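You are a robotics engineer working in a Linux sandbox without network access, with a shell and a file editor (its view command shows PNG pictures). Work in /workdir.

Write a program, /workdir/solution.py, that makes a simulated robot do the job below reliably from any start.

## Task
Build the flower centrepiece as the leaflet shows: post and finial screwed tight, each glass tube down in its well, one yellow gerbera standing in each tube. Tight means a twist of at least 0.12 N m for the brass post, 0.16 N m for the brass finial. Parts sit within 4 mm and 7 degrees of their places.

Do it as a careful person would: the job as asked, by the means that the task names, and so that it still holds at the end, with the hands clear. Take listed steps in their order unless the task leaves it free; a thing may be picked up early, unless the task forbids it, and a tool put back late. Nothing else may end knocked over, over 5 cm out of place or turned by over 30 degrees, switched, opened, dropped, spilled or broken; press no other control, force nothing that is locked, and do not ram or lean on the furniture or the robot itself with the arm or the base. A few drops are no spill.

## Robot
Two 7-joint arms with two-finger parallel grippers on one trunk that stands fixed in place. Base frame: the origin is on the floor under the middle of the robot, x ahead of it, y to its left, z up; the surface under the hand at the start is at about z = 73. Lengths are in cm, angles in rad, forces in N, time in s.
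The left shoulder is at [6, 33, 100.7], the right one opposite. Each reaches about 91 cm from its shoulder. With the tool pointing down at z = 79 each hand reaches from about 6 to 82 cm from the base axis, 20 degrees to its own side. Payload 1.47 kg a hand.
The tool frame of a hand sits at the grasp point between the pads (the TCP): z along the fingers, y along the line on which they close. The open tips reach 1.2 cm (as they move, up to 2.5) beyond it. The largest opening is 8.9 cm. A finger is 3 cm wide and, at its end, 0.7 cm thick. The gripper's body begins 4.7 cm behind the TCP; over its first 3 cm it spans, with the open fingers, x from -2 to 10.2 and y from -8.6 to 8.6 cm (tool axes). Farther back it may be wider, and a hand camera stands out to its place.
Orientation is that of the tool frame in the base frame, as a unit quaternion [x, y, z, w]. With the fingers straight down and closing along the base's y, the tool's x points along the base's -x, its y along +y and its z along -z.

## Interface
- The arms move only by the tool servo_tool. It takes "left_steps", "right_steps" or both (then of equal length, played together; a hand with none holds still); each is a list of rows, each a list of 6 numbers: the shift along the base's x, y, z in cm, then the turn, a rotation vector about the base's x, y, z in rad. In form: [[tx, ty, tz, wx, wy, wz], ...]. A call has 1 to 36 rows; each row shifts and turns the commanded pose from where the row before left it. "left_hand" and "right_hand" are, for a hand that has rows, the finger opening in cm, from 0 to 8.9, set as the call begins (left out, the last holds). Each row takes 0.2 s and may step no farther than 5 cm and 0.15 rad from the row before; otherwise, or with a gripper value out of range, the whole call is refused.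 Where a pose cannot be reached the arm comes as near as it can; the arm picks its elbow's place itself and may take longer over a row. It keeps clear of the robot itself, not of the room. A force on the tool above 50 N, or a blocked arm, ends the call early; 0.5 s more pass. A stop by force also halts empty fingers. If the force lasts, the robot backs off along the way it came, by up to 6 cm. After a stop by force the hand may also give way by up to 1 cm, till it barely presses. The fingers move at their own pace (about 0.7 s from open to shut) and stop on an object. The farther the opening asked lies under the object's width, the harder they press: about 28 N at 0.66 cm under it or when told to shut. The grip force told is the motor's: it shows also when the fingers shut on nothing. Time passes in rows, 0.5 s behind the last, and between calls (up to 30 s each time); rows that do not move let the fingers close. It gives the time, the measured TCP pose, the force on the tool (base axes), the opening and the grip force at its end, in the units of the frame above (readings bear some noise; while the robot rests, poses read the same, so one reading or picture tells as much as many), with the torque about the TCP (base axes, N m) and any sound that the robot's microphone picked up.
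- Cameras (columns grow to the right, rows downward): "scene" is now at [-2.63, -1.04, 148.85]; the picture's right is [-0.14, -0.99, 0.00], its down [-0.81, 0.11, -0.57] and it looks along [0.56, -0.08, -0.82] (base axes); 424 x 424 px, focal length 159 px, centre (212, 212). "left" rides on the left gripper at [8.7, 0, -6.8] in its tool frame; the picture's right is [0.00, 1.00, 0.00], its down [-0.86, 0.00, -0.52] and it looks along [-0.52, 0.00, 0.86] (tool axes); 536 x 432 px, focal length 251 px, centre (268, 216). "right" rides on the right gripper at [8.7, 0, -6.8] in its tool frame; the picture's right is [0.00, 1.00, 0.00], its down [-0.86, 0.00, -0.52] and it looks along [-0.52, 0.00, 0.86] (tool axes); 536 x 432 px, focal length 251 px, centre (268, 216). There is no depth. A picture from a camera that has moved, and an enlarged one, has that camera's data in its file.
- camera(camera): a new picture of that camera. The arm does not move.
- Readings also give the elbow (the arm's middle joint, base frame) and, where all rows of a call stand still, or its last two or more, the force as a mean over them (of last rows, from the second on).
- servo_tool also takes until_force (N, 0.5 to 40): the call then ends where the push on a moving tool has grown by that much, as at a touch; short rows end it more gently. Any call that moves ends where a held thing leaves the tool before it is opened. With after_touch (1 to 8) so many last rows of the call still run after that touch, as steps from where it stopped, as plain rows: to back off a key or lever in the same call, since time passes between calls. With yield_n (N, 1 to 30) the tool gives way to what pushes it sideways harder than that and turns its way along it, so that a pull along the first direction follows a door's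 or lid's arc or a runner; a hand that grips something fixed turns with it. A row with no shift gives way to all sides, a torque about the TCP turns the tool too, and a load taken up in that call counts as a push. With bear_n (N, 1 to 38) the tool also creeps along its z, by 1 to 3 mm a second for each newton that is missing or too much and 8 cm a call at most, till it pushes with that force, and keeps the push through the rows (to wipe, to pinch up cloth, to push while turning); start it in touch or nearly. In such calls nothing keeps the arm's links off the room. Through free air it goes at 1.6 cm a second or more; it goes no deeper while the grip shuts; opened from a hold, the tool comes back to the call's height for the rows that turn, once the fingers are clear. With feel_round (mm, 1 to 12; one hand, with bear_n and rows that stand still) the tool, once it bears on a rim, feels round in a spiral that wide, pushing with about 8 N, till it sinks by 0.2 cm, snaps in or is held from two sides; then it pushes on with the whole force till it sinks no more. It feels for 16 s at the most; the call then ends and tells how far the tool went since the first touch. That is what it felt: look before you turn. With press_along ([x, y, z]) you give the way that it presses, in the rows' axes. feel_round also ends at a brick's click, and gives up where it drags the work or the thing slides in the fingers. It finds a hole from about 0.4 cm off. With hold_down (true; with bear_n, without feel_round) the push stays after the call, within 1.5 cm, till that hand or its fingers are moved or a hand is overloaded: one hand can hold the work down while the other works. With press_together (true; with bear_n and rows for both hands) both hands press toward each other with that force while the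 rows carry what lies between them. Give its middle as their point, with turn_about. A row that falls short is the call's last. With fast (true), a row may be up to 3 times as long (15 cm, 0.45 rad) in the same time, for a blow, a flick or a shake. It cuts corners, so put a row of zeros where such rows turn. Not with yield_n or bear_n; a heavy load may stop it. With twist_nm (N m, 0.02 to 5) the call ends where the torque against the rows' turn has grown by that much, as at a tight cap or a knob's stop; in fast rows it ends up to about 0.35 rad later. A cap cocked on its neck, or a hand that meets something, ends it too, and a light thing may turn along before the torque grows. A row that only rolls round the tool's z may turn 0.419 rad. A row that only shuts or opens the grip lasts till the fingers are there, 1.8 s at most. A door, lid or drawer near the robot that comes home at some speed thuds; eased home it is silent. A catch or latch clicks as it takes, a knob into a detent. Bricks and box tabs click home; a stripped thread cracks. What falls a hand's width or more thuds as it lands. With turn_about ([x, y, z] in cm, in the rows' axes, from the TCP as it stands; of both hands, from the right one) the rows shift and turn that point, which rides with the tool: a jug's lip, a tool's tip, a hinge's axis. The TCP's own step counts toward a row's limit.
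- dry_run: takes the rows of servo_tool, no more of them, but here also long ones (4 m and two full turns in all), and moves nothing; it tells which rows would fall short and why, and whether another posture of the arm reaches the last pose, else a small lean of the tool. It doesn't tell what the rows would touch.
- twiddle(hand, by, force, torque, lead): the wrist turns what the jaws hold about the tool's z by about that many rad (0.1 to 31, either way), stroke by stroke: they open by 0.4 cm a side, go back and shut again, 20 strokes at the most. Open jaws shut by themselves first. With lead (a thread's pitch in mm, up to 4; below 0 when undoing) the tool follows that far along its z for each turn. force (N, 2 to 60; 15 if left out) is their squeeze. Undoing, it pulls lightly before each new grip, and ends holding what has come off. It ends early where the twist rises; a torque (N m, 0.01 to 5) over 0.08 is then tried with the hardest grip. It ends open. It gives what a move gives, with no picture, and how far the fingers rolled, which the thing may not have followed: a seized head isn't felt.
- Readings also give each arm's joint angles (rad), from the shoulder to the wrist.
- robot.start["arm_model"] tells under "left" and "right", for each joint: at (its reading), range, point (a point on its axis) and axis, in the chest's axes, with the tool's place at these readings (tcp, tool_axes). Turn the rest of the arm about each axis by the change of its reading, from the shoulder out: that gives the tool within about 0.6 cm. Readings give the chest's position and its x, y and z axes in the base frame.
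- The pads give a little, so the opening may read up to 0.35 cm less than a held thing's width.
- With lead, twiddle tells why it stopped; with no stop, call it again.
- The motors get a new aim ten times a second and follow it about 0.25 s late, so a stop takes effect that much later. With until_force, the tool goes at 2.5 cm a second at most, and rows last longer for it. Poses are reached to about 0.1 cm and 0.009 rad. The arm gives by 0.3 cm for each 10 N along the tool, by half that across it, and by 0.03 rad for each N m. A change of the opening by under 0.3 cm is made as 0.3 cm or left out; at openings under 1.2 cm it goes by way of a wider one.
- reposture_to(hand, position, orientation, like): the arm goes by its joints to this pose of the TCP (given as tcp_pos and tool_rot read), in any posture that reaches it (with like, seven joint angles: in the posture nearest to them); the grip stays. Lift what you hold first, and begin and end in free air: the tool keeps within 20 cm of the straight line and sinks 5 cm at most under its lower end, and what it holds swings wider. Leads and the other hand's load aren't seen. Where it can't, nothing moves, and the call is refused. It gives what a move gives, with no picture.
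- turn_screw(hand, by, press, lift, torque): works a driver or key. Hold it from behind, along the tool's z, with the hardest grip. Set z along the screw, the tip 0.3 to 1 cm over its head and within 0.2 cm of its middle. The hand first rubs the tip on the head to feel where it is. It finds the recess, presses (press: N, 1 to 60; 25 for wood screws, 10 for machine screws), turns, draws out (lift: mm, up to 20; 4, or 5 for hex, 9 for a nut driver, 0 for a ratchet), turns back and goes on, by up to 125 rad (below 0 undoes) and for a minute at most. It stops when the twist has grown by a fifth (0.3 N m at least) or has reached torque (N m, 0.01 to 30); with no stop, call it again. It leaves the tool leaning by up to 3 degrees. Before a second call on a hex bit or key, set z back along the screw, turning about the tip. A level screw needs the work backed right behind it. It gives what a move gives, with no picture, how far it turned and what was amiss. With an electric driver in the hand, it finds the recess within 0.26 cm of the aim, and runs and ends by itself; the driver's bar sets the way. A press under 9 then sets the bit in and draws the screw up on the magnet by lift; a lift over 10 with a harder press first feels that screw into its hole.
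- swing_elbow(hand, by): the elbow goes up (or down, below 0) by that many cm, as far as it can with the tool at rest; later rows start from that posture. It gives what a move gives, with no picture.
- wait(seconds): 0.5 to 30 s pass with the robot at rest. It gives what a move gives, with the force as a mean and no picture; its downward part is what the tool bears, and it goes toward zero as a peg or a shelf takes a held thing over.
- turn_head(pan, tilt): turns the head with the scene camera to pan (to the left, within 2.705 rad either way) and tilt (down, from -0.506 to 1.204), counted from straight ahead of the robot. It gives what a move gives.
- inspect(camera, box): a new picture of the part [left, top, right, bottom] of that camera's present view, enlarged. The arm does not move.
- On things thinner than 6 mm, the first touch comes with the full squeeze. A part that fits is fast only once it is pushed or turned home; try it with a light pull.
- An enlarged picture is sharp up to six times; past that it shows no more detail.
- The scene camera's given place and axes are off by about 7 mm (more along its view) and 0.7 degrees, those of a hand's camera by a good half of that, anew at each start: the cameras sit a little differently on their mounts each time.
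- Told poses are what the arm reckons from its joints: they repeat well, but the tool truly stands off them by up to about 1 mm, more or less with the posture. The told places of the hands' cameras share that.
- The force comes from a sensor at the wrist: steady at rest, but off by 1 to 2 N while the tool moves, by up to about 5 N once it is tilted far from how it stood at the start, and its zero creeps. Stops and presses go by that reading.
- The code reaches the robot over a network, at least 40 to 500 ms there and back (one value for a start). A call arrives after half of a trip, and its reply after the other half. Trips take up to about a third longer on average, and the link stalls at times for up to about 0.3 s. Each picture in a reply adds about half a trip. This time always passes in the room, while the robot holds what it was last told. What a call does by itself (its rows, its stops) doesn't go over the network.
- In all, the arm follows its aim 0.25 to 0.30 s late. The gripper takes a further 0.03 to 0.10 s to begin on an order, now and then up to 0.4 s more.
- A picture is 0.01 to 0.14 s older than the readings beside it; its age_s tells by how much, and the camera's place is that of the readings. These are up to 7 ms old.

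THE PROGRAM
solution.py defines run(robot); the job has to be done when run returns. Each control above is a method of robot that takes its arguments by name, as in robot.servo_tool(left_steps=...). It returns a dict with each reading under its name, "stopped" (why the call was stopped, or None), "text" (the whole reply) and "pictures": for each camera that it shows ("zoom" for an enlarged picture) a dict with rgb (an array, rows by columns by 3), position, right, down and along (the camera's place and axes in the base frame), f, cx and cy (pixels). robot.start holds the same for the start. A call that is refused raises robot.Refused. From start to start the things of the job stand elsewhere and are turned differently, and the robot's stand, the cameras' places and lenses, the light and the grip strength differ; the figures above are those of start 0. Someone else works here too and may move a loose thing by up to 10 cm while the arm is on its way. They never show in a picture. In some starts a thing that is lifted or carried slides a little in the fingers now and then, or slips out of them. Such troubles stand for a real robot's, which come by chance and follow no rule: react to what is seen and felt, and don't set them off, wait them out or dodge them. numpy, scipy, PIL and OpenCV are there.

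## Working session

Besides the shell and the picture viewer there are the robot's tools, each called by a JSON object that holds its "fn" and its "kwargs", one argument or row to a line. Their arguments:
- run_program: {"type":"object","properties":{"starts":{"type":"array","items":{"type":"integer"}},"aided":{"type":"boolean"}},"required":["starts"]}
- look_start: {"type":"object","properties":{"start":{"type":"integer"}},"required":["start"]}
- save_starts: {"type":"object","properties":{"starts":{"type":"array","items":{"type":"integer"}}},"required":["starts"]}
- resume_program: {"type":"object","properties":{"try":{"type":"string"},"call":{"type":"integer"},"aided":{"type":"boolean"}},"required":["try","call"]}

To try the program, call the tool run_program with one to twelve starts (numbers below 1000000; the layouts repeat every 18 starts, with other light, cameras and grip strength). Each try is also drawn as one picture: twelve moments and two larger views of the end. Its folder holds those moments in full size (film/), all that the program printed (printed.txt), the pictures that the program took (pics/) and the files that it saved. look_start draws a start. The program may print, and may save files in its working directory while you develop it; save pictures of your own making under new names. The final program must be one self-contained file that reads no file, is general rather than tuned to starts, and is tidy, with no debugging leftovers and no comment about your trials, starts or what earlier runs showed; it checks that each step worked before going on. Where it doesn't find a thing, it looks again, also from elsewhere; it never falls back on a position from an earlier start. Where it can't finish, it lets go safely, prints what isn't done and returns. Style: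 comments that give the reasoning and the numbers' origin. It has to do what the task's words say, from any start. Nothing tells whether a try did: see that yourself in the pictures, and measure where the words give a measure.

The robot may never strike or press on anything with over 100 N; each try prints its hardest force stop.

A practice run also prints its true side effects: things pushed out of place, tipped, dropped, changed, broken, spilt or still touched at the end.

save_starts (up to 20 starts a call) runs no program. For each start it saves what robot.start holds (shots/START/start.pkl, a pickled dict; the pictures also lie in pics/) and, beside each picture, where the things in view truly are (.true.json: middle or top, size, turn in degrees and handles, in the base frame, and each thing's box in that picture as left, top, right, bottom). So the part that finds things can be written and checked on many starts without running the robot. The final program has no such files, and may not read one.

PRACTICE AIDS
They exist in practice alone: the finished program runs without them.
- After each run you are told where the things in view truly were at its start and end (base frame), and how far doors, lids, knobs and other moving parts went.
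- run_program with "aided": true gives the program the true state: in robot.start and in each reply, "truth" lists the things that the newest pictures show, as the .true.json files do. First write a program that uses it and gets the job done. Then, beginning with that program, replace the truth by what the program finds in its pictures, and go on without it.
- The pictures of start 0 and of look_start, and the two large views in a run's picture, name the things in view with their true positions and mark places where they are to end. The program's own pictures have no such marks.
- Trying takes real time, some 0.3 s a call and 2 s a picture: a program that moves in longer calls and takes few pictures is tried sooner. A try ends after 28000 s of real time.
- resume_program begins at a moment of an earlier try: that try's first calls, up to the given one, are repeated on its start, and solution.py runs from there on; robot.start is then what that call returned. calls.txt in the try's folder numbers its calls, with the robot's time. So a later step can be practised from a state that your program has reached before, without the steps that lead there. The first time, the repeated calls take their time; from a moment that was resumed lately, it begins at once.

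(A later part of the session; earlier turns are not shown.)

```bash
cd /workdir && cat src/p0* src/p1* src/p2*
```

```text
"""Build the flower centrepiece: post, holder, finial, five tubes, five flowers.

Lengths are in cm and angles in degrees unless a name says otherwise.  A pose
of a hand is [x, y, z, yaw, lean, roll]: yaw is the heading of the side that
carries the camera, lean tips the fingers from straight down toward that side,
and roll tips them to its left.  Without roll the closing line is level.
"""
import collections
import contextlib
import itertools

import cv2
import numpy as np
from scipy import ndimage
from scipy.optimize import least_squares
from scipy.spatial import KDTree
from scipy.spatial.transform import Rotation

# The parts' sizes, measured in enlarged pictures and by touch.
TABLE = 73.0
FOOT_R, FOOT_TOP, FOOT_STUD_TOP = 8.5, TABLE + 1.8, TABLE + 3.1
WELL_CIRCLE, WELL_R, WELL_BOTTOM = 6.0, 1.37, TABLE + 1.0
POST_R, POST_BODY, POST_LENGTH, STUD_R = 1.1, 5.5, 8.1, 0.3
POST_TOP = FOOT_TOP + POST_BODY
HUB_R, HUB_HEIGHT, RING_IN, RING_OUT, RING_HEIGHT = 1.5, 1.6, 1.38, 1.8, 0.85
HUB_TOP = POST_TOP + HUB_HEIGHT
FINIAL_OUTLINE = ((1.0, 0.0), (1.0, 1.1), (1.48, 1.4), (1.48, 2.3), (1.0, 2.8))  # radius, height
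FINIAL_R, FINIAL_BAND, FINIAL_HEIGHT = 1.5, 1.85, 2.8  # the band is its widest part
TUBE_R, TUBE_BORE_R, TUBE_LENGTH, TUBE_FLOOR = 1.3, 1.1, 10.0, 0.35
TUBE_TOP = WELL_BOTTOM + TUBE_LENGTH
STEM_R, STEM_LENGTH, HEAD_R, HEAD_AT, FLOWER_LENGTH = 0.3, 14.6, 3.0, 15.6, 16.4
# A stem let go upright topples and its end kicks out, till it leans by 8 degrees.
# Leant nearly onto the rim first, it keeps its end in the middle.
FLOWER_LEAN = 3.2

# The robot, from its description.
OPEN = 8.9
CAMERA_AT = np.array([8.66, 0.0, -6.775])
CAMERA_AXES = np.array([[0.0, 1.0, 0.0], [-0.856, 0.0, -0.517], [-0.517, 0.0, 0.856]])
CAMERA_TILT = 31.1  # at this lean the hand's camera looks straight down
ROW_TURN = 7.0  # a row may turn by 0.15 rad = 8.6 degrees
MAX_ROWS = 36
LINK_R = 5.5  # half the thickness of the forearm and wrist

UP = np.array([0.0, 0.0, 1.0])


class Setback(Exception):
    """A step did not work out; looking again and trying anew may mend it."""


def heading(angle):
    angle = np.radians(angle)
    return np.stack([np.cos(angle), np.sin(angle), np.zeros_like(angle)], -1)


def bearing(vector):
    return float(np.degrees(np.arctan2(vector[1], vector[0])))


def wrap(angle, period=360.0):
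    return (angle + period / 2) % period - period / 2


def unit(vector):
    return vector / np.linalg.norm(vector, axis=-1, keepdims=True)


def at_height(point, z):
    return np.array([point[0], point[1], z])


def apart(a, b):
    """Distance in the plan view."""
    return float(np.hypot(a[0] - b[0], a[1] - b[1]))


def pose_at(point, yaw, lean=0.0, roll=0.0):
    return np.array([*point, yaw, lean, roll], float)


def shifted(pose, shift):
    return pose + np.r_[shift, 0.0, 0.0, 0.0]


def turned_by(pose, yaw):
    return pose + [0.0, 0.0, 0.0, yaw, 0.0, 0.0]


def tool_axes(yaw, lean, roll=0.0):
    """The tool's x, y and z axes as columns."""
    angles = np.radians([yaw, lean, roll])
    (cy, cl, cr), (sy, sl, sr) = np.cos(angles), np.sin(angles)
    return (np.array([[cy, -sy * cr, sy * sr], [sy, cy * cr, -cy * sr], [0.0, sr, cr]])
            @ np.array([[cl, 0.0, sl], [0.0, -1.0, 0.0], [sl, 0.0, -cl]]))


def pose_of(point, axes):
    x, y, z = axes.T
    return pose_at(point, wrap(bearing(y) + 90), *np.degrees([np.arctan2(x[2], -z[2]), -np.arcsin(y[2])]))


def tipped(pose, pivot, axis):
    """The pose turned about a point by as much as the axis is from upright."""
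    turn = Rotation.from_rotvec(np.cross(UP, axis)).as_matrix()
    return pose_of(pivot + turn @ (pose[:3] - pivot), turn @ tool_axes(*pose[3:]))


def fingers(pose):
    """The direction in which the fingers point."""
    return tool_axes(*pose[3:])[:, 2]


def alike(pose, other):
    return np.linalg.norm(pose[:3] - other[:3]) < 2.0 and np.abs(wrap(pose[3:] - other[3:])).max() < 8.0


def between(start, end, step, turn=ROW_TURN):
    """Poses from just after start to end, at most step and turn apart."""
    change = end - start
    count = max(np.linalg.norm(change[:3]) / step, np.linalg.norm(change[3:]) / turn, 1.0)
    return list(np.linspace(start, end, int(np.ceil(count)) + 1)[1:])


def tip_length(gap):
    """How far the finger tips reach past the TCP; they swing back as they open."""
    return float(np.interp(gap, [0.0, 3.0, 4.5, 7.0, OPEN], [2.5, 2.47, 2.35, 1.85, 1.2]))


def hand_boxes(gap):
    """The hand as boxes [x0, x1, y0, y1, z0, z1] in the tool frame.

    The sizes come from pictures that one hand took of the other.  The first
    two boxes are the pads.
    """
    tip, half = tip_length(gap), gap / 2
    wide = float(np.interp(gap, [0.0, 4.5, OPEN], [5.4, 7.2, 8.6]))
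    boxes = []
    for x, y0, y1, z0, z1 in ((1.6, half, half + 0.7, tip - 3.8, tip),
                              (1.2, half, half + 1.3, tip - 4.3, tip - 0.8),
                              (1.7, half, half + 2.4, tip - 6.0, tip - 3.8),
                              (1.9, half, (half + 2.4 + wide) / 2, -8.0, tip - 4.8),
                              (2.0, half, wide, -9.0, tip - 5.9)):
        boxes += [[-x, x, y0, y1, z0, z1], [-x, x, -y1, -y0, z0, z1]]
    boxes += [[-2.4, 2.4, -5.3, 5.3, -9.0, -4.7],  # body
              [-3.8, 3.8, -5.3, 5.3, -20.0, -9.0],  # body and flange
              [-5.8, -3.0, -1.8, 1.8, -12.3, -8.0],  # plug
              [7.6, 10.7, -1.4, 1.4, -10.0, -6.5],  # camera
              [3.0, 9.0, -1.0, 1.0, -13.3, -8.5]]  # its stalk
    return np.array(boxes)


def hand_corners(pose, gap):
    corners = hand_boxes(gap)[:, list(itertools.product((0, 1), (2, 3), (4, 5)))].reshape(-1, 3)
    return pose[:3] + corners @ tool_axes(*pose[3:]).T

class Chain:
    """An arm's kinematics, to foresee what the servo makes of a path."""

    def __init__(self, start, side):
        model = start["arm_model"][side]
        chest, origin = np.array(start["chest axes"]).T, np.array(start["chest position"])
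        self.zero, self.limits = np.array(model["at"]), np.array(model["range"])
        self.points = np.array(model["point"]) @ chest.T + origin
        self.axes = unit(np.array(model["axis"]) @ chest.T)
        self.tcp = chest @ model["tcp"] + origin
        self.tool = chest @ np.array(model["tool_axes"]).T
        self.cross = np.cross(np.eye(3)[None], self.axes[:, None])

    def forward(self, joints):
        """TCP, tool axes, and a point on and the direction of each joint's axis."""
        turn = (joints - self.zero)[:, None, None]
        steps = np.eye(3) + np.sin(turn) * self.cross + (1 - np.cos(turn)) * (self.cross @ self.cross)
        rot, shift, points, axes = np.eye(3), np.zeros(3), [], []
        for step, point, axis in zip(steps, self.points, self.axes):
            points.append(rot @ point + shift)
            axes.append(rot @ axis)
            rot = rot @ step
            shift = points[-1] - rot @ point
        return rot @ self.tcp + shift, rot @ self.tool, np.array(points), np.array(axes)

    def links(self, joints):
        """Points along the middle of the forearm and the wrist."""
        _, tool, points, axes = self.forward(joints)
        wrist, flange = points[4], points[6]
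        forearm = axes[4] * np.sign(axes[4] @ (wrist - points[3]))
        return np.r_[wrist - np.arange(0.0, 31.0, 5.0)[:, None] * forearm, flange - np.array([[4.0], [9.0]]) * tool[:, 2]]

    def follow(self, joints, poses):
        """The joints at each of these closely spaced poses, or None if one is out of reach.

        The servo takes the least joint motion, which damped least squares
        imitates.  Paths near a joint's limit or a stretched arm are turned
        down, since there the servo swings the elbow or falls short.
        """
        track = []
        for pose in poses:
            want, before = tool_axes(*pose[3:]), joints
            for _ in range(4):
                tcp, tool, points, axes = self.forward(joints)
                spin = want @ tool.T
                error = np.r_[(pose[:3] - tcp) / 100, (spin - spin.T)[[2, 0, 1], [1, 2, 0]] / 2]
                if np.abs(error).max() < 2e-3:
                    break
                jacobian = np.r_[np.cross(axes, tcp - points).T / 100, axes.T]
                joints = joints + jacobian.T @ np.linalg.solve(jacobian @ jacobian.T + 1e-4 * np.eye(6), error)
            else:
                return None
            room = np.minimum(joints - self.limits[:, 0], self.limits[:, 1] - joints)
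            if room.min() < 0.12 or np.abs(joints - before).max() > 0.6:
                return None
            track.append(joints)
        return track


class Arm:
    """One arm with its gripper and camera."""

    def __init__(self, robot, side):
        self.robot, self.side = robot, side
        self.chain = Chain(robot.start, side)
        self.shoulder = self.chain.points[0]
        self.load = None
        self.update(robot.start)
        self.rebase()
        self.goal, self.shunned = self.pose, []
        self.mount = np.zeros(6)  # the camera's true shift and turn on its mount
        self.white = np.ones(3, np.float32)  # its colour cast
        # The told camera place carries a small offset of its own against the told TCP.
        picture = robot.start["pictures"][side]
        self.offset = picture["position"] - (self.tcp + self.axes @ CAMERA_AT)
        self.picture_size = np.array(picture["rgb"].shape[1::-1])
        self.focal = picture["f"]

    def update(self, reply):
        self.tcp = np.array(reply[self.side + "_tcp_pos"])
        self.axes = Rotation.from_quat(reply[self.side + "_tool_rot"]).as_matrix()
        self.joints = np.array(reply[self.side + "_joint angles"])
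        self.force = np.array(reply[self.side + "_force"])
        self.torque = np.array(reply[self.side + "_torque"])
        self.gap = reply[self.side + "_finger_gap"]
        return reply

    def measured(self):
        return pose_of(self.tcp, self.axes)

    def rebase(self):
        """Take the measured pose as the commanded one, as the robot does after a stop."""
        self.pose, self.aim_axes = self.measured(), self.axes

    def unwrapped(self, pose):
        """The same pose, with its yaw written within half a turn of the present one."""
        return np.r_[pose[:3], self.pose[3] + wrap(pose[3] - self.pose[3]), pose[4:]]

    def nearest(self, goals):
        """The pose of that (cost, pose, label) goal to which the hand has the least to turn."""
        if not goals:
            raise Setback(f"the {self.side} hand has no room at its goal")
        return min((self.unwrapped(pose) for _, pose, _ in goals), key=lambda pose: abs(pose[3] - self.pose[3]))

    def surface(self):
        """Points on the hand, the forearm and the column under the shoulder, for the other arm to keep clear of."""
        ball = np.r_[np.eye(3), -np.eye(3), unit(np.array(list(itertools.product((-1.0, 1.0), repeat=3))))]
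        links = self.chain.links(self.joints)[:, None] + (LINK_R + 1.5) * ball
        hand = hand_corners(self.pose, self.gap)[:, None] + 1.5 * ball[:6]
        column = self.shoulder + np.arange(-24.0, 9.0, 4.0)[:, None, None] * UP + 12.0 * heading(np.arange(0, 360, 20))
        return np.concatenate([points.reshape(-1, 3) for points in (links, hand, column)])

    def holds(self):
        return self.gap > max(2 * self.load.thing.radius - 0.5, self.load.thing.radius)

    def check_load(self):
        if not self.holds():
            raise Setback(f"the {self.load.thing.name} slipped out of the fingers")

    def servo(self, rows, opening=None, **options):
        options[self.side + "_steps"] = [[float(value) for value in row] for row in rows]
        if opening is not None:
            options[self.side + "_hand"] = float(opening)
        return self.update(self.robot.servo_tool(**options))

    def move(self, goal, step=4.0, opening=None, **options):
        """Go straight to a pose.  Returns why the move was stopped, or None."""
        poses = between(self.pose, goal, step)
        for first in range(0, len(poses), MAX_ROWS):
            rows = []
            for pose in poses[first:first + MAX_ROWS]:
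                axes = tool_axes(*pose[3:])
                rows.append([*(pose - self.pose)[:3], *Rotation.from_matrix(axes @ self.aim_axes.T).as_rotvec()])
                self.pose, self.aim_axes = pose, axes
            stopped = self.servo(rows, opening, **options)["stopped"]
            if stopped:
                self.rebase()
                return stopped
        return None

    def go(self, goal, **options):
        """A move that is meant to meet nothing."""
        stopped = self.move(goal, **options)
        if self.load:
            self.check_load()
        if stopped or np.linalg.norm(self.pose[:3] - self.tcp) > 1.5:
            self.give_up(stopped or "it fell short")

    def give_up(self, reason):
        """Note that the hand's goal could not be reached, so that the next attempt prefers another."""
        self.rebase()
        self.shunned.append(self.goal)
        raise Setback(f"the {self.side} hand did not get to its goal ({reason})")

    def rise(self, by):
        self.go(shifted(self.pose, by * UP), step=2.0)

    def rest(self, seconds=0.5):
        self.update(self.robot.wait(seconds=seconds))

    def settle(self):
        """Trim away what is left between the aim and the measured pose."""
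        for _ in range(3):
            shift = self.pose[:3] - self.tcp
            turn = Rotation.from_matrix(self.aim_axes @ self.axes.T).as_rotvec()
            if np.linalg.norm(shift) > 1.5 or np.linalg.norm(turn) > 0.1:
                self.give_up("it fell short")
            if np.linalg.norm(shift[:2]) < 0.05 and np.linalg.norm(turn) < 0.006:
                return
            self.servo([[*shift, *turn], [0] * 6, [0] * 6])

    def grip(self, opening):
        self.servo([[0] * 6], opening)
        return self.gap

    def photo(self, target=None, radius=None):
        """A picture from the hand's camera: all of its view, or enlarged around a point."""
        self.rest()
        if target is None:
            return View(self.robot.camera(camera=self.side)["pictures"][self.side], self)
        x, y, depth = CAMERA_AXES @ (self.axes.T @ (target - self.tcp) - CAMERA_AT) - self.mount[:3]
        size = self.picture_size
        half = size / 2 * np.clip(2 * self.focal * radius / max(depth, 1.0) / size[1], 1 / 6, 1.0)
        middle = np.clip(size / 2 + self.focal * np.array([x, y]) / max(depth, 1.0), half, size - half)
        box = [int(value) for value in np.r_[middle - half, middle + half]]
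        return View(self.robot.inspect(camera=self.side, box=box)["pictures"]["zoom"], self)


def viewpoint(target, distance, yaw, lean=CAMERA_TILT):
    """The pose at which the hand's camera has the target in the middle of its picture."""
    return pose_at(target - tool_axes(yaw, lean) @ (CAMERA_AT + distance * CAMERA_AXES[2]), yaw, lean)


QUIET = 12.0  # added to all colours, this keeps the grain of dark parts small in their ratios


class View:
    """A picture with the place of the camera that took it."""

    def __init__(self, picture, arm):
        self.arm, self.gap = arm, arm.gap
        self.rgb = picture["rgb"]
        self.told_place = picture["position"] - arm.offset
        self.told_axes = unit(np.array([picture["right"], picture["down"], picture["along"]]))
        self.focal = picture["f"]
        self.centre = np.array([picture["cx"], picture["cy"]]) - 0.5

    def camera(self, mount=None):
        """The camera's true place and axes (as rows)."""
        mount = self.arm.mount if mount is None else mount
        return (self.told_place + mount[:3] @ self.told_axes,
                Rotation.from_rotvec(mount[3:]).as_matrix() @ self.told_axes)

    def project(self, points, mount=None):
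        place, axes = self.camera(mount)
        local = (points - place) @ axes.T
        return local[..., :2] / np.maximum(local[..., 2:], 0.5) * self.focal + self.centre

    def scale(self, point):
        """Pixels per cm at this point."""
        place, axes = self.camera()
        return self.focal / max((point - place) @ axes[2], 0.5)

    def smooth(self, blur=0.8):
        """The picture with the foot's marble as neutral, and NaN on the hand's own fingers."""
        image = cv2.GaussianBlur(self.rgb.astype(np.float32), (0, 0), blur) / self.arm.white
        hidden = np.zeros(image.shape[:2], np.uint8)
        to_base = CAMERA_AXES.T @ self.told_axes
        for box in hand_boxes(self.gap)[:-4]:
            corners = np.array(list(itertools.product(*(box.reshape(3, 2) + [-0.25, 0.25]))))
            pixels = self.project((corners - CAMERA_AT) @ to_base + self.told_place)
            cv2.fillConvexPoly(hidden, cv2.convexHull(pixels.round().astype(np.int32)), 1)
        image[hidden > 0] = np.nan
        return image + QUIET

    def tones(self):
        """Redness, yellowness and brightness, as logarithms: shade then changes only the last."""
        red, green, blue = np.moveaxis(np.log(self.smooth()), -1, 0)
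        return np.dstack([red - green, green - blue, (red + green + blue) / 3])

    def read(self, image, points):
        """The image's values where it shows these points; NaN outside it."""
        return resample(image, self.project(np.asarray(points).reshape(1, -1, 3)))[0].reshape(
            np.shape(points)[:-1] + image.shape[2:])

    def lay(self, image, plan, z):
        """The image as it falls on a plan at height z; NaN outside it."""
        place, axes = self.camera()
        lens = np.array([[self.focal, 0, self.centre[0]], [0, self.focal, self.centre[1]], [0, 0, 1]])
        grid = np.array([[0, plan.cell, 0], [plan.cell, 0, 0], plan.point((0, 0), z) - place]).T
        return cv2.warpPerspective(image, lens @ axes @ grid, plan.x.shape[::-1], borderValue=(np.nan,) * 4,
                                   flags=cv2.INTER_LINEAR | cv2.WARP_INVERSE_MAP)

    def steepness(self, x, y, z):
        """The cosine of the angle between the vertical and the ray to a point."""
        place = self.camera()[0]
        return (place[2] - z) / np.sqrt((place[0] - x) ** 2 + (place[1] - y) ** 2 + (place[2] - z) ** 2)

    def shows(self, point):
        """Whether a point is in the picture and not behind the fingers."""
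        return bool(np.isfinite(self.read(self.smooth(), point)).all())


def resample(image, pixels):
    return cv2.remap(image, pixels.astype(np.float32), None, cv2.INTER_LINEAR, borderValue=(np.nan,) * 4)


# Redness and yellowness with the marble as neutral: brass (0.2, 1.0), petals (0.3, 1.5),
# wood (0.2, 0.3) to (0.35, 0.55), stems (-0.25, 0.4).
def is_gold(tones):
    return (tones[..., 1] - tones[..., 0] > 0.45) & (tones[..., 0] > -0.03)


def is_green(tones):
    return (tones[..., 0] < -0.12) & (tones[..., 1] > 0.14)


class Plan:
    """A grid over a level rectangle, on which pictures are laid to compare them."""

    def __init__(self, low, high, cell):
        self.cell = cell
        self.x, self.y = np.meshgrid(np.arange(low[0], high[0], cell), np.arange(low[1], high[1], cell), indexing="ij")

    def index(self, points):
        """The cells under these points, as an index into a map."""
        cells = np.round((np.asarray(points)[..., :2] - [self.x[0, 0], self.y[0, 0]]) / self.cell).astype(int)
        return tuple(np.moveaxis(np.clip(cells, 0, np.array(self.x.shape) - 1), -1, 0))

    def offsets(self, radius):
        """The x and y of a square kernel's cells."""
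        span = np.arange(-int(radius / self.cell) - 1, int(radius / self.cell) + 2) * self.cell
        return np.meshgrid(span, span, indexing="ij")

    def moved(self, field, shift):
        """A map that holds at each cell the field's value at that cell plus the shift."""
        matrix = np.float32([[1, 0, -shift[1] / self.cell], [0, 1, -shift[0] / self.cell]])
        return cv2.warpAffine(field, matrix, field.shape[::-1])

    def peaks(self, score, least, spacing):
        """The cells of the score's peaks, best first."""
        score, cells = np.nan_to_num(score), []
        while score.max() > least and len(cells) < 12:
            cell = np.unravel_index(score.argmax(), score.shape)
            cells.append(cell)
            score = np.where(np.hypot(self.x - self.x[cell], self.y - self.y[cell]) < spacing, 0, score)
        return cells

    def point(self, cell, z):
        return np.array([self.x[cell], self.y[cell], z])


def directions(field, faint):
    """Level a field of edges or lines, and tell where it is seen.

    Each is a complex number of twice its normal's angle, so that it reads alike
    from either side.  Its size is brought near 1 once it is well above faint:
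    a clear edge then counts no less than a glaring one.
    """
    seen = np.isfinite(field)
    field = np.where(seen, field, 0)
    return field / (np.abs(field) + faint), seen.astype(np.float32)


def edges(plan, view, z, faint):
    """The edges in the plane at height z; faint is a contrast per cm."""
    flat = view.lay(np.log(view.smooth()), plan, z)
    flat -= cv2.GaussianBlur(flat, (0, 0), 0.35 / plan.cell)  # takes out the soft slopes of shadows
    along_x, along_y = np.gradient(flat, plan.cell, axis=(0, 1))
    return directions(((along_x + 1j * along_y) ** 2).mean(-1), faint ** 2)


def dark_lines(plan, view, z):
    """The thin dark lines in the plane at height z, from the brightness's curvature."""
    flat = cv2.GaussianBlur(view.lay(np.log(view.smooth(0.6)).mean(-1), plan, z), (0, 0), 0.08 / plan.cell)
    along_x, along_y = np.gradient(flat, plan.cell)
    (xx, xy), yy = np.gradient(along_x, plan.cell), np.gradient(along_y, plan.cell, axis=1)
    return directions((xx - yy + 2j * xy) * (xx + yy > 0), 1.5)


def correlate(image, kernel):
    return cv2.filter2D(image.astype(np.float32), -1, kernel.astype(np.float32), borderType=cv2.BORDER_CONSTANT)


def ring_votes(plan, field, seen, radius, width):
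    """Per cell: how well edges run round it at this radius, and how much of that ring is seen."""
    x, y = plan.offsets(radius + 2 * width)
    ring = np.exp(-0.5 * ((np.hypot(x, y) - radius) / width) ** 2)
    ring /= ring.sum()
    angle = 2 * np.arctan2(y, x)
    return correlate(field.real, ring * np.cos(angle)) + correlate(field.imag, ring * np.sin(angle)), correlate(seen, ring)


def five_fold(plan, score):
    """The best mean of a score over five places on the wells' circle, and the angle that gives it."""
    angles = np.arange(0.0, 72.0, 2.0)
    best, angle = np.full(score.shape, -1.0), np.zeros(score.shape)
    for turn in angles:
        mean = sum(plan.moved(score, shift) for shift in five_places(np.zeros(3), turn)) / 5
        angle[mean > best] = turn
        best = np.maximum(best, mean)
    return best, angle


def five_places(centre, angle):
    return centre + WELL_CIRCLE * heading(angle + 72.0 * np.arange(5))
```

```bash
cd /workdir && cat src/p3* src/p4* 
```

```text
# What sets a thing off from its surroundings, as weights on red, green and blue.
DARKER = np.array([-1.0, -1.0, -1.0]) / 3
WARMER = np.array([1.0, 0.3, -1.0])
YELLOWER = np.array([0.5, 0.5, -1.0])
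GREENER = np.array([-0.5, 1.0, -0.5])


def circle(centre, radius, axis=UP, count=60):
    across = unit(np.cross(axis, UP if abs(axis[2]) < 0.9 else heading(0.0)))
    angle = np.linspace(0, 2 * np.pi, count, endpoint=False)[:, None]
    return centre + radius * (np.cos(angle) * across + np.sin(angle) * np.cross(axis, across))


def turned(base, axis, outline):
    """Points on a turned body, from its outline of (radius, height) pairs."""
    return np.concatenate([circle(base + height * axis, radius, axis, 36) for radius, height in outline])


class Trace:
    """Where one picture shows the edge of one convex body, near its expected outline."""

    COUNT = 48

    def __init__(self, view, smooth, body, cue, reach):
        corners = view.project(body)
        hull = cv2.convexHull(corners.astype(np.float32), returnPoints=False)[:, 0]
        sides = corners[np.roll(hull, -1)] - corners[hull]
        lengths = np.linalg.norm(sides, axis=1)
        ends = np.cumsum(lengths)
        along = (np.arange(self.COUNT) + 0.5) / self.COUNT * ends[-1]
        side = np.searchsorted(ends, along)
        self.view, self.first, self.second = view, hull[side], np.roll(hull, -1)[side]
        self.blend = (1 - (ends[side] - along) / lengths[side])[:, None]
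        self.normal = unit(sides[side])[:, ::-1] * [1, -1]
        self.scale = view.scale(body.mean(0))
        expected = self.outline(body)
        self.normal *= np.sign(((expected - expected.mean(0)) * self.normal).sum())

        # Read the colours along each normal, in half pixels from inside to outside.
        count = int(2 * max(reach * self.scale, 2.0))
        steps = np.arange(-count - 2, count + 3) / 2
        pixels = expected[:, None] + steps[None, :, None] * self.normal[:, None]
        colours = resample(smooth, pixels)
        self.visible = np.isfinite(colours).all((1, 2))
        colours = np.nan_to_num(colours, nan=1.0)
        drop = (colours[:, :-4] - colours[:, 4:]) / colours.mean(1, keepdims=True)
        strength = np.sqrt((drop ** 2).mean(-1)) if cue is None else drop @ cue
        steps = steps[2:-2]
        best = (strength * (1 - 0.4 * (steps / steps[-1]) ** 2)).argmax(1)
        self.found = self.visible & (best > 0) & (best < len(steps) - 1) & (strength.max(1) > 0.025)
        best = np.clip(best, 1, len(steps) - 2)
        before, peak, after = (strength[np.arange(self.COUNT), best + k] for k in (-1, 0, 1))
        between_steps = np.clip((after - before) / np.maximum(4 * peak - 2 * before - 2 * after, 1e-6), -1, 1)
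        self.edge = expected + (steps[best] + between_steps / 2)[:, None] * self.normal

    def outline(self, body, mount=None):
        return self.view.project(body[self.first] * (1 - self.blend) + body[self.second] * self.blend, mount)

    def misses(self, body, mount=None):
        """How far the body's outline lies outside each edge that was found, in pixels."""
        return ((self.outline(body, mount) - self.edge) * self.normal).sum(1)[self.found]


def fit(views, shape, guess, spread, reaches, calibrate=False):
    """Lay a shape's outlines on the edges in the pictures.

    shape turns the parameters into a list of (convex body, cue).  spread is how
    far each may stray from its guess, and reaches are the shrinking distances
    in which edges are sought.  To calibrate, the last six parameters are the
    camera's mount.  Returns the parameters and, per picture and body, the
    share of the outline that has its edge where it should.
    """
    values = guess = np.array(guess, float)
    spread = np.array(spread, float)
    smooths = [view.smooth() for view in views]

    def trace(reach):
        if calibrate:
            views[0].arm.mount = values[-6:].copy()
        return [[Trace(view, smooth, body, cue, reach) for body, cue in shape(values)]
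                for view, smooth in zip(views, smooths)]

    def misses(trial, traces, tolerance):
        bodies, mount = shape(trial), trial[-6:] if calibrate else None
        parts = [one.misses(body, mount) / max(tolerance * one.scale, 0.6)
                 for row in traces for one, (body, _) in zip(row, bodies)]
        # Stray edges weigh in by their logarithm only; the pull toward the guess stays a square.
        edges = np.concatenate(parts)
        return np.r_[np.sign(edges) * np.sqrt(np.log1p(edges ** 2)), (trial - guess) / spread]

    for reach in reaches:
        values = least_squares(misses, values, x_scale=spread, args=(trace(reach), reach / 5), max_nfev=12).x
    shares = [[(np.abs(one.misses(body)) < max(0.08 * one.scale, 1.0)).sum() / max(one.visible.sum(), one.COUNT / 2)
               for one, (body, _) in zip(row, shape(values))] for row in trace(0.3)]
    return values, np.array(shares)


class Turned:
    """A part that is round about an axis, which runs from its base to its top."""

    def __init__(self, base, axis=UP):
        self.base, self.axis = np.array(base, float), unit(np.array(axis, float))

    @classmethod
    def resting(cls, spot, axis):
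        """The part with its middle over a spot and its lowest point at that spot's height."""
        thing = cls(spot - axis * cls.length / 2, axis)
        return cls(thing.base + (spot[2] - thing.lowest()) * UP, axis)

    def at(self, height):
        return self.base + height * self.axis

    def lowest(self):
        return min(body[:, 2].min() for body in self.bodies())

    def end_for_end(self):
        return type(self)(self.at(self.length), -self.axis)

    @property
    def middle(self):
        return self.at(self.length / 2)

    @property
    def upright(self):
        return self.axis[2] > 0.97

    def sight(self):
        """The middle and the radius of what a close look should show."""
        return self.middle, self.length / 2 + 1.5

    def bodies(self):
        return [turned(self.base, self.axis, outline) for outline in self.outlines]

    def shape(self):
        return [(body, YELLOWER) for body in self.bodies()]

    def surface(self):
        """Points all over the part, for keeping clear of it."""
        rings = []
        for outline in self.outlines:
            radii, heights = np.array(outline).T
            for height in np.linspace(heights[0], heights[-1], int(np.ptp(heights) / 0.8) + 2):
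                radius = np.interp(height, heights, radii)
                rings.append(circle(self.at(height), radius, self.axis, int(radius * 8) + 2))
        return np.concatenate(rings)

    def freedom(self):
        """How far a fit may shift the part in x, y and z, swing it and tilt it (rad).

        One picture tells little of the distance, so the height and the tilt are held.
        """
        return [1.0, 1.0, 0.005, 0.001 if self.upright else 0.3, 0.001]

    def varied(self, change):
        side = unit(np.cross(UP if abs(self.axis[2]) < 0.9 else heading(0.0), self.axis))
        axis = unit(self.axis + change[3] * side + change[4] * np.cross(self.axis, side))
        return type(self)(self.middle + change[:3] - axis * self.length / 2, axis)


class Post(Turned):
    name, length, radius = "post", POST_LENGTH, POST_R
    outlines = (((POST_R, 0.0), (POST_R, POST_BODY)), ((STUD_R, POST_BODY), (STUD_R, POST_LENGTH)))


class Finial(Turned):
    name, length, radius = "finial", FINIAL_HEIGHT, FINIAL_R
    outlines = (FINIAL_OUTLINE,)

    def freedom(self):
        """A fallen finial may lean on something."""
        return super().freedom() if self.upright else [1.0, 1.0, 0.05, 0.3, 0.1]


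class Tube(Turned):
    name, length, radius = "tube", TUBE_LENGTH, TUBE_R
    outlines = (((TUBE_R, 0.0), (TUBE_R, TUBE_LENGTH)),)

    def shape(self):
        """From above a standing tube is a dark ring; a lying one shows faint sides."""
        if not self.upright:
            return [(self.bodies()[0], None)]
        return [(circle(self.at(TUBE_LENGTH), TUBE_R), DARKER)]

    def sight(self):
        return (self.at(TUBE_LENGTH), 3.0) if self.upright else super().sight()

    def freedom(self):
        """The sharp rim does tell its height: the tube may stand on the table, in the stand or in a well."""
        return [1.0, 1.0, 0.4, 0.001, 0.001] if self.upright else super().freedom()


class Flower(Turned):
    name, length, radius = "flower", FLOWER_LENGTH, STEM_R
    outlines = (((STEM_R, 0.0), (STEM_R, STEM_LENGTH)),
                ((STEM_R, STEM_LENGTH), (1.2, HEAD_AT - 0.1), (HEAD_R, HEAD_AT), (HEAD_R, FLOWER_LENGTH)))

    def shape(self, length=STEM_LENGTH):
        """The stem, and its end once more: that short edge alone tells the place along it."""
        return [(turned(self.base, self.axis, ((STEM_R, 0.0), (STEM_R, end))), GREENER) for end in (length, 1.0)]


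class FiveFold:
    """A part with five places round its middle, the first of them at the given angle."""

    upright, axis = True, UP

    def __init__(self, base, angle):
        self.base = self.middle = np.array(base, float)
        self.angle = float(angle)

    def places(self, z):
        return five_places(at_height(self.base, z), self.angle)

    def freedom(self):
        return [1.0, 1.0, 0.03, 8.0]

    def varied(self, change):
        return type(self)(self.base + change[:3], self.angle + change[3])


class Holder(FiveFold):
    name, radius = "holder", HUB_R

    def at(self, height):
        return self.base + height * UP

    def sight(self):
        return self.base, WELL_CIRCLE + RING_OUT + 1.0

    def shape(self):
        rings = self.places(self.base[2] + RING_HEIGHT)
        return [(turned(ring, -UP, ((RING_OUT, 0.0), (RING_OUT, RING_HEIGHT))), DARKER) for ring in rings]

    def surface(self):
        top = self.base + RING_HEIGHT * UP
        rings = self.places(top[2])
        return np.concatenate([circle(ring, RING_OUT, count=16) for ring in rings]
                              + [np.linspace(top, ring, 8) for ring in rings]
                              + [circle(self.base + HUB_HEIGHT * UP, HUB_R, count=12)])


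class Foot(FiveFold):
    """The foot; once the holder is on, twist is how far its rings are turned from the wells."""

    name = "foot"

    def __init__(self, base, angle, twist=None):
        super().__init__(base, angle)
        self.twist = twist

    def holder(self):
        return Holder(at_height(self.base, POST_TOP), self.angle + self.twist)

    def tube(self, index):
        """A tube as it stands in a well, led by its ring."""
        well = self.places(WELL_BOTTOM)[index]
        return Tube(well, self.holder().places(POST_TOP + RING_HEIGHT / 2)[index] - well)

    def flower(self, index):
        """A flower as it stands in a tube, leaning outward and so away from the others."""
        tube, outward = self.tube(index), heading(self.angle + 72.0 * index)
        return Flower(tube.at(TUBE_FLOOR), tube.axis + np.radians(FLOWER_LEAN) * outward)

    def shape(self):
        """The top's rim, the five wells under their chamfers, and the rings over them."""
        return ([(circle(at_height(self.base, FOOT_TOP), FOOT_R, count=120), WARMER)]
                + [(circle(well, WELL_R), None) for well in self.places(FOOT_TOP - 0.15)]
                + ([] if self.twist is None else self.holder().shape()))

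    def freedom(self):
        return super().freedom() + [4.0]

    def varied(self, change):
        return Foot(self.base + change[:3], self.angle + change[3], None if self.twist is None else self.twist + change[4])

    def surface(self):
        top = at_height(self.base, FOOT_TOP)
        return np.concatenate([circle(top, radius, count=int(radius * 8)) for radius in np.arange(1.5, FOOT_R + 0.1)]
                              + [[at_height(top, FOOT_STUD_TOP)]])


def refine(thing, views, reaches=(0.6, 0.3, 0.15), spread=None):
    """The thing as these pictures show it, and the share of each of its outlines that they bear out."""
    spread = spread or thing.freedom()
    change, shares = fit(views, lambda trial: thing.varied(trial).shape(), np.zeros(len(spread)), spread, reaches)
    return thing.varied(change), shares.mean(0)


def best_views(views, point, count=4):
    """Those of the pictures that show a point most nearly from above."""
    ranked = sorted(views, key=lambda view: -view.steepness(*point))
    return list(itertools.islice((view for view in ranked if view.shows(point)), count))
```

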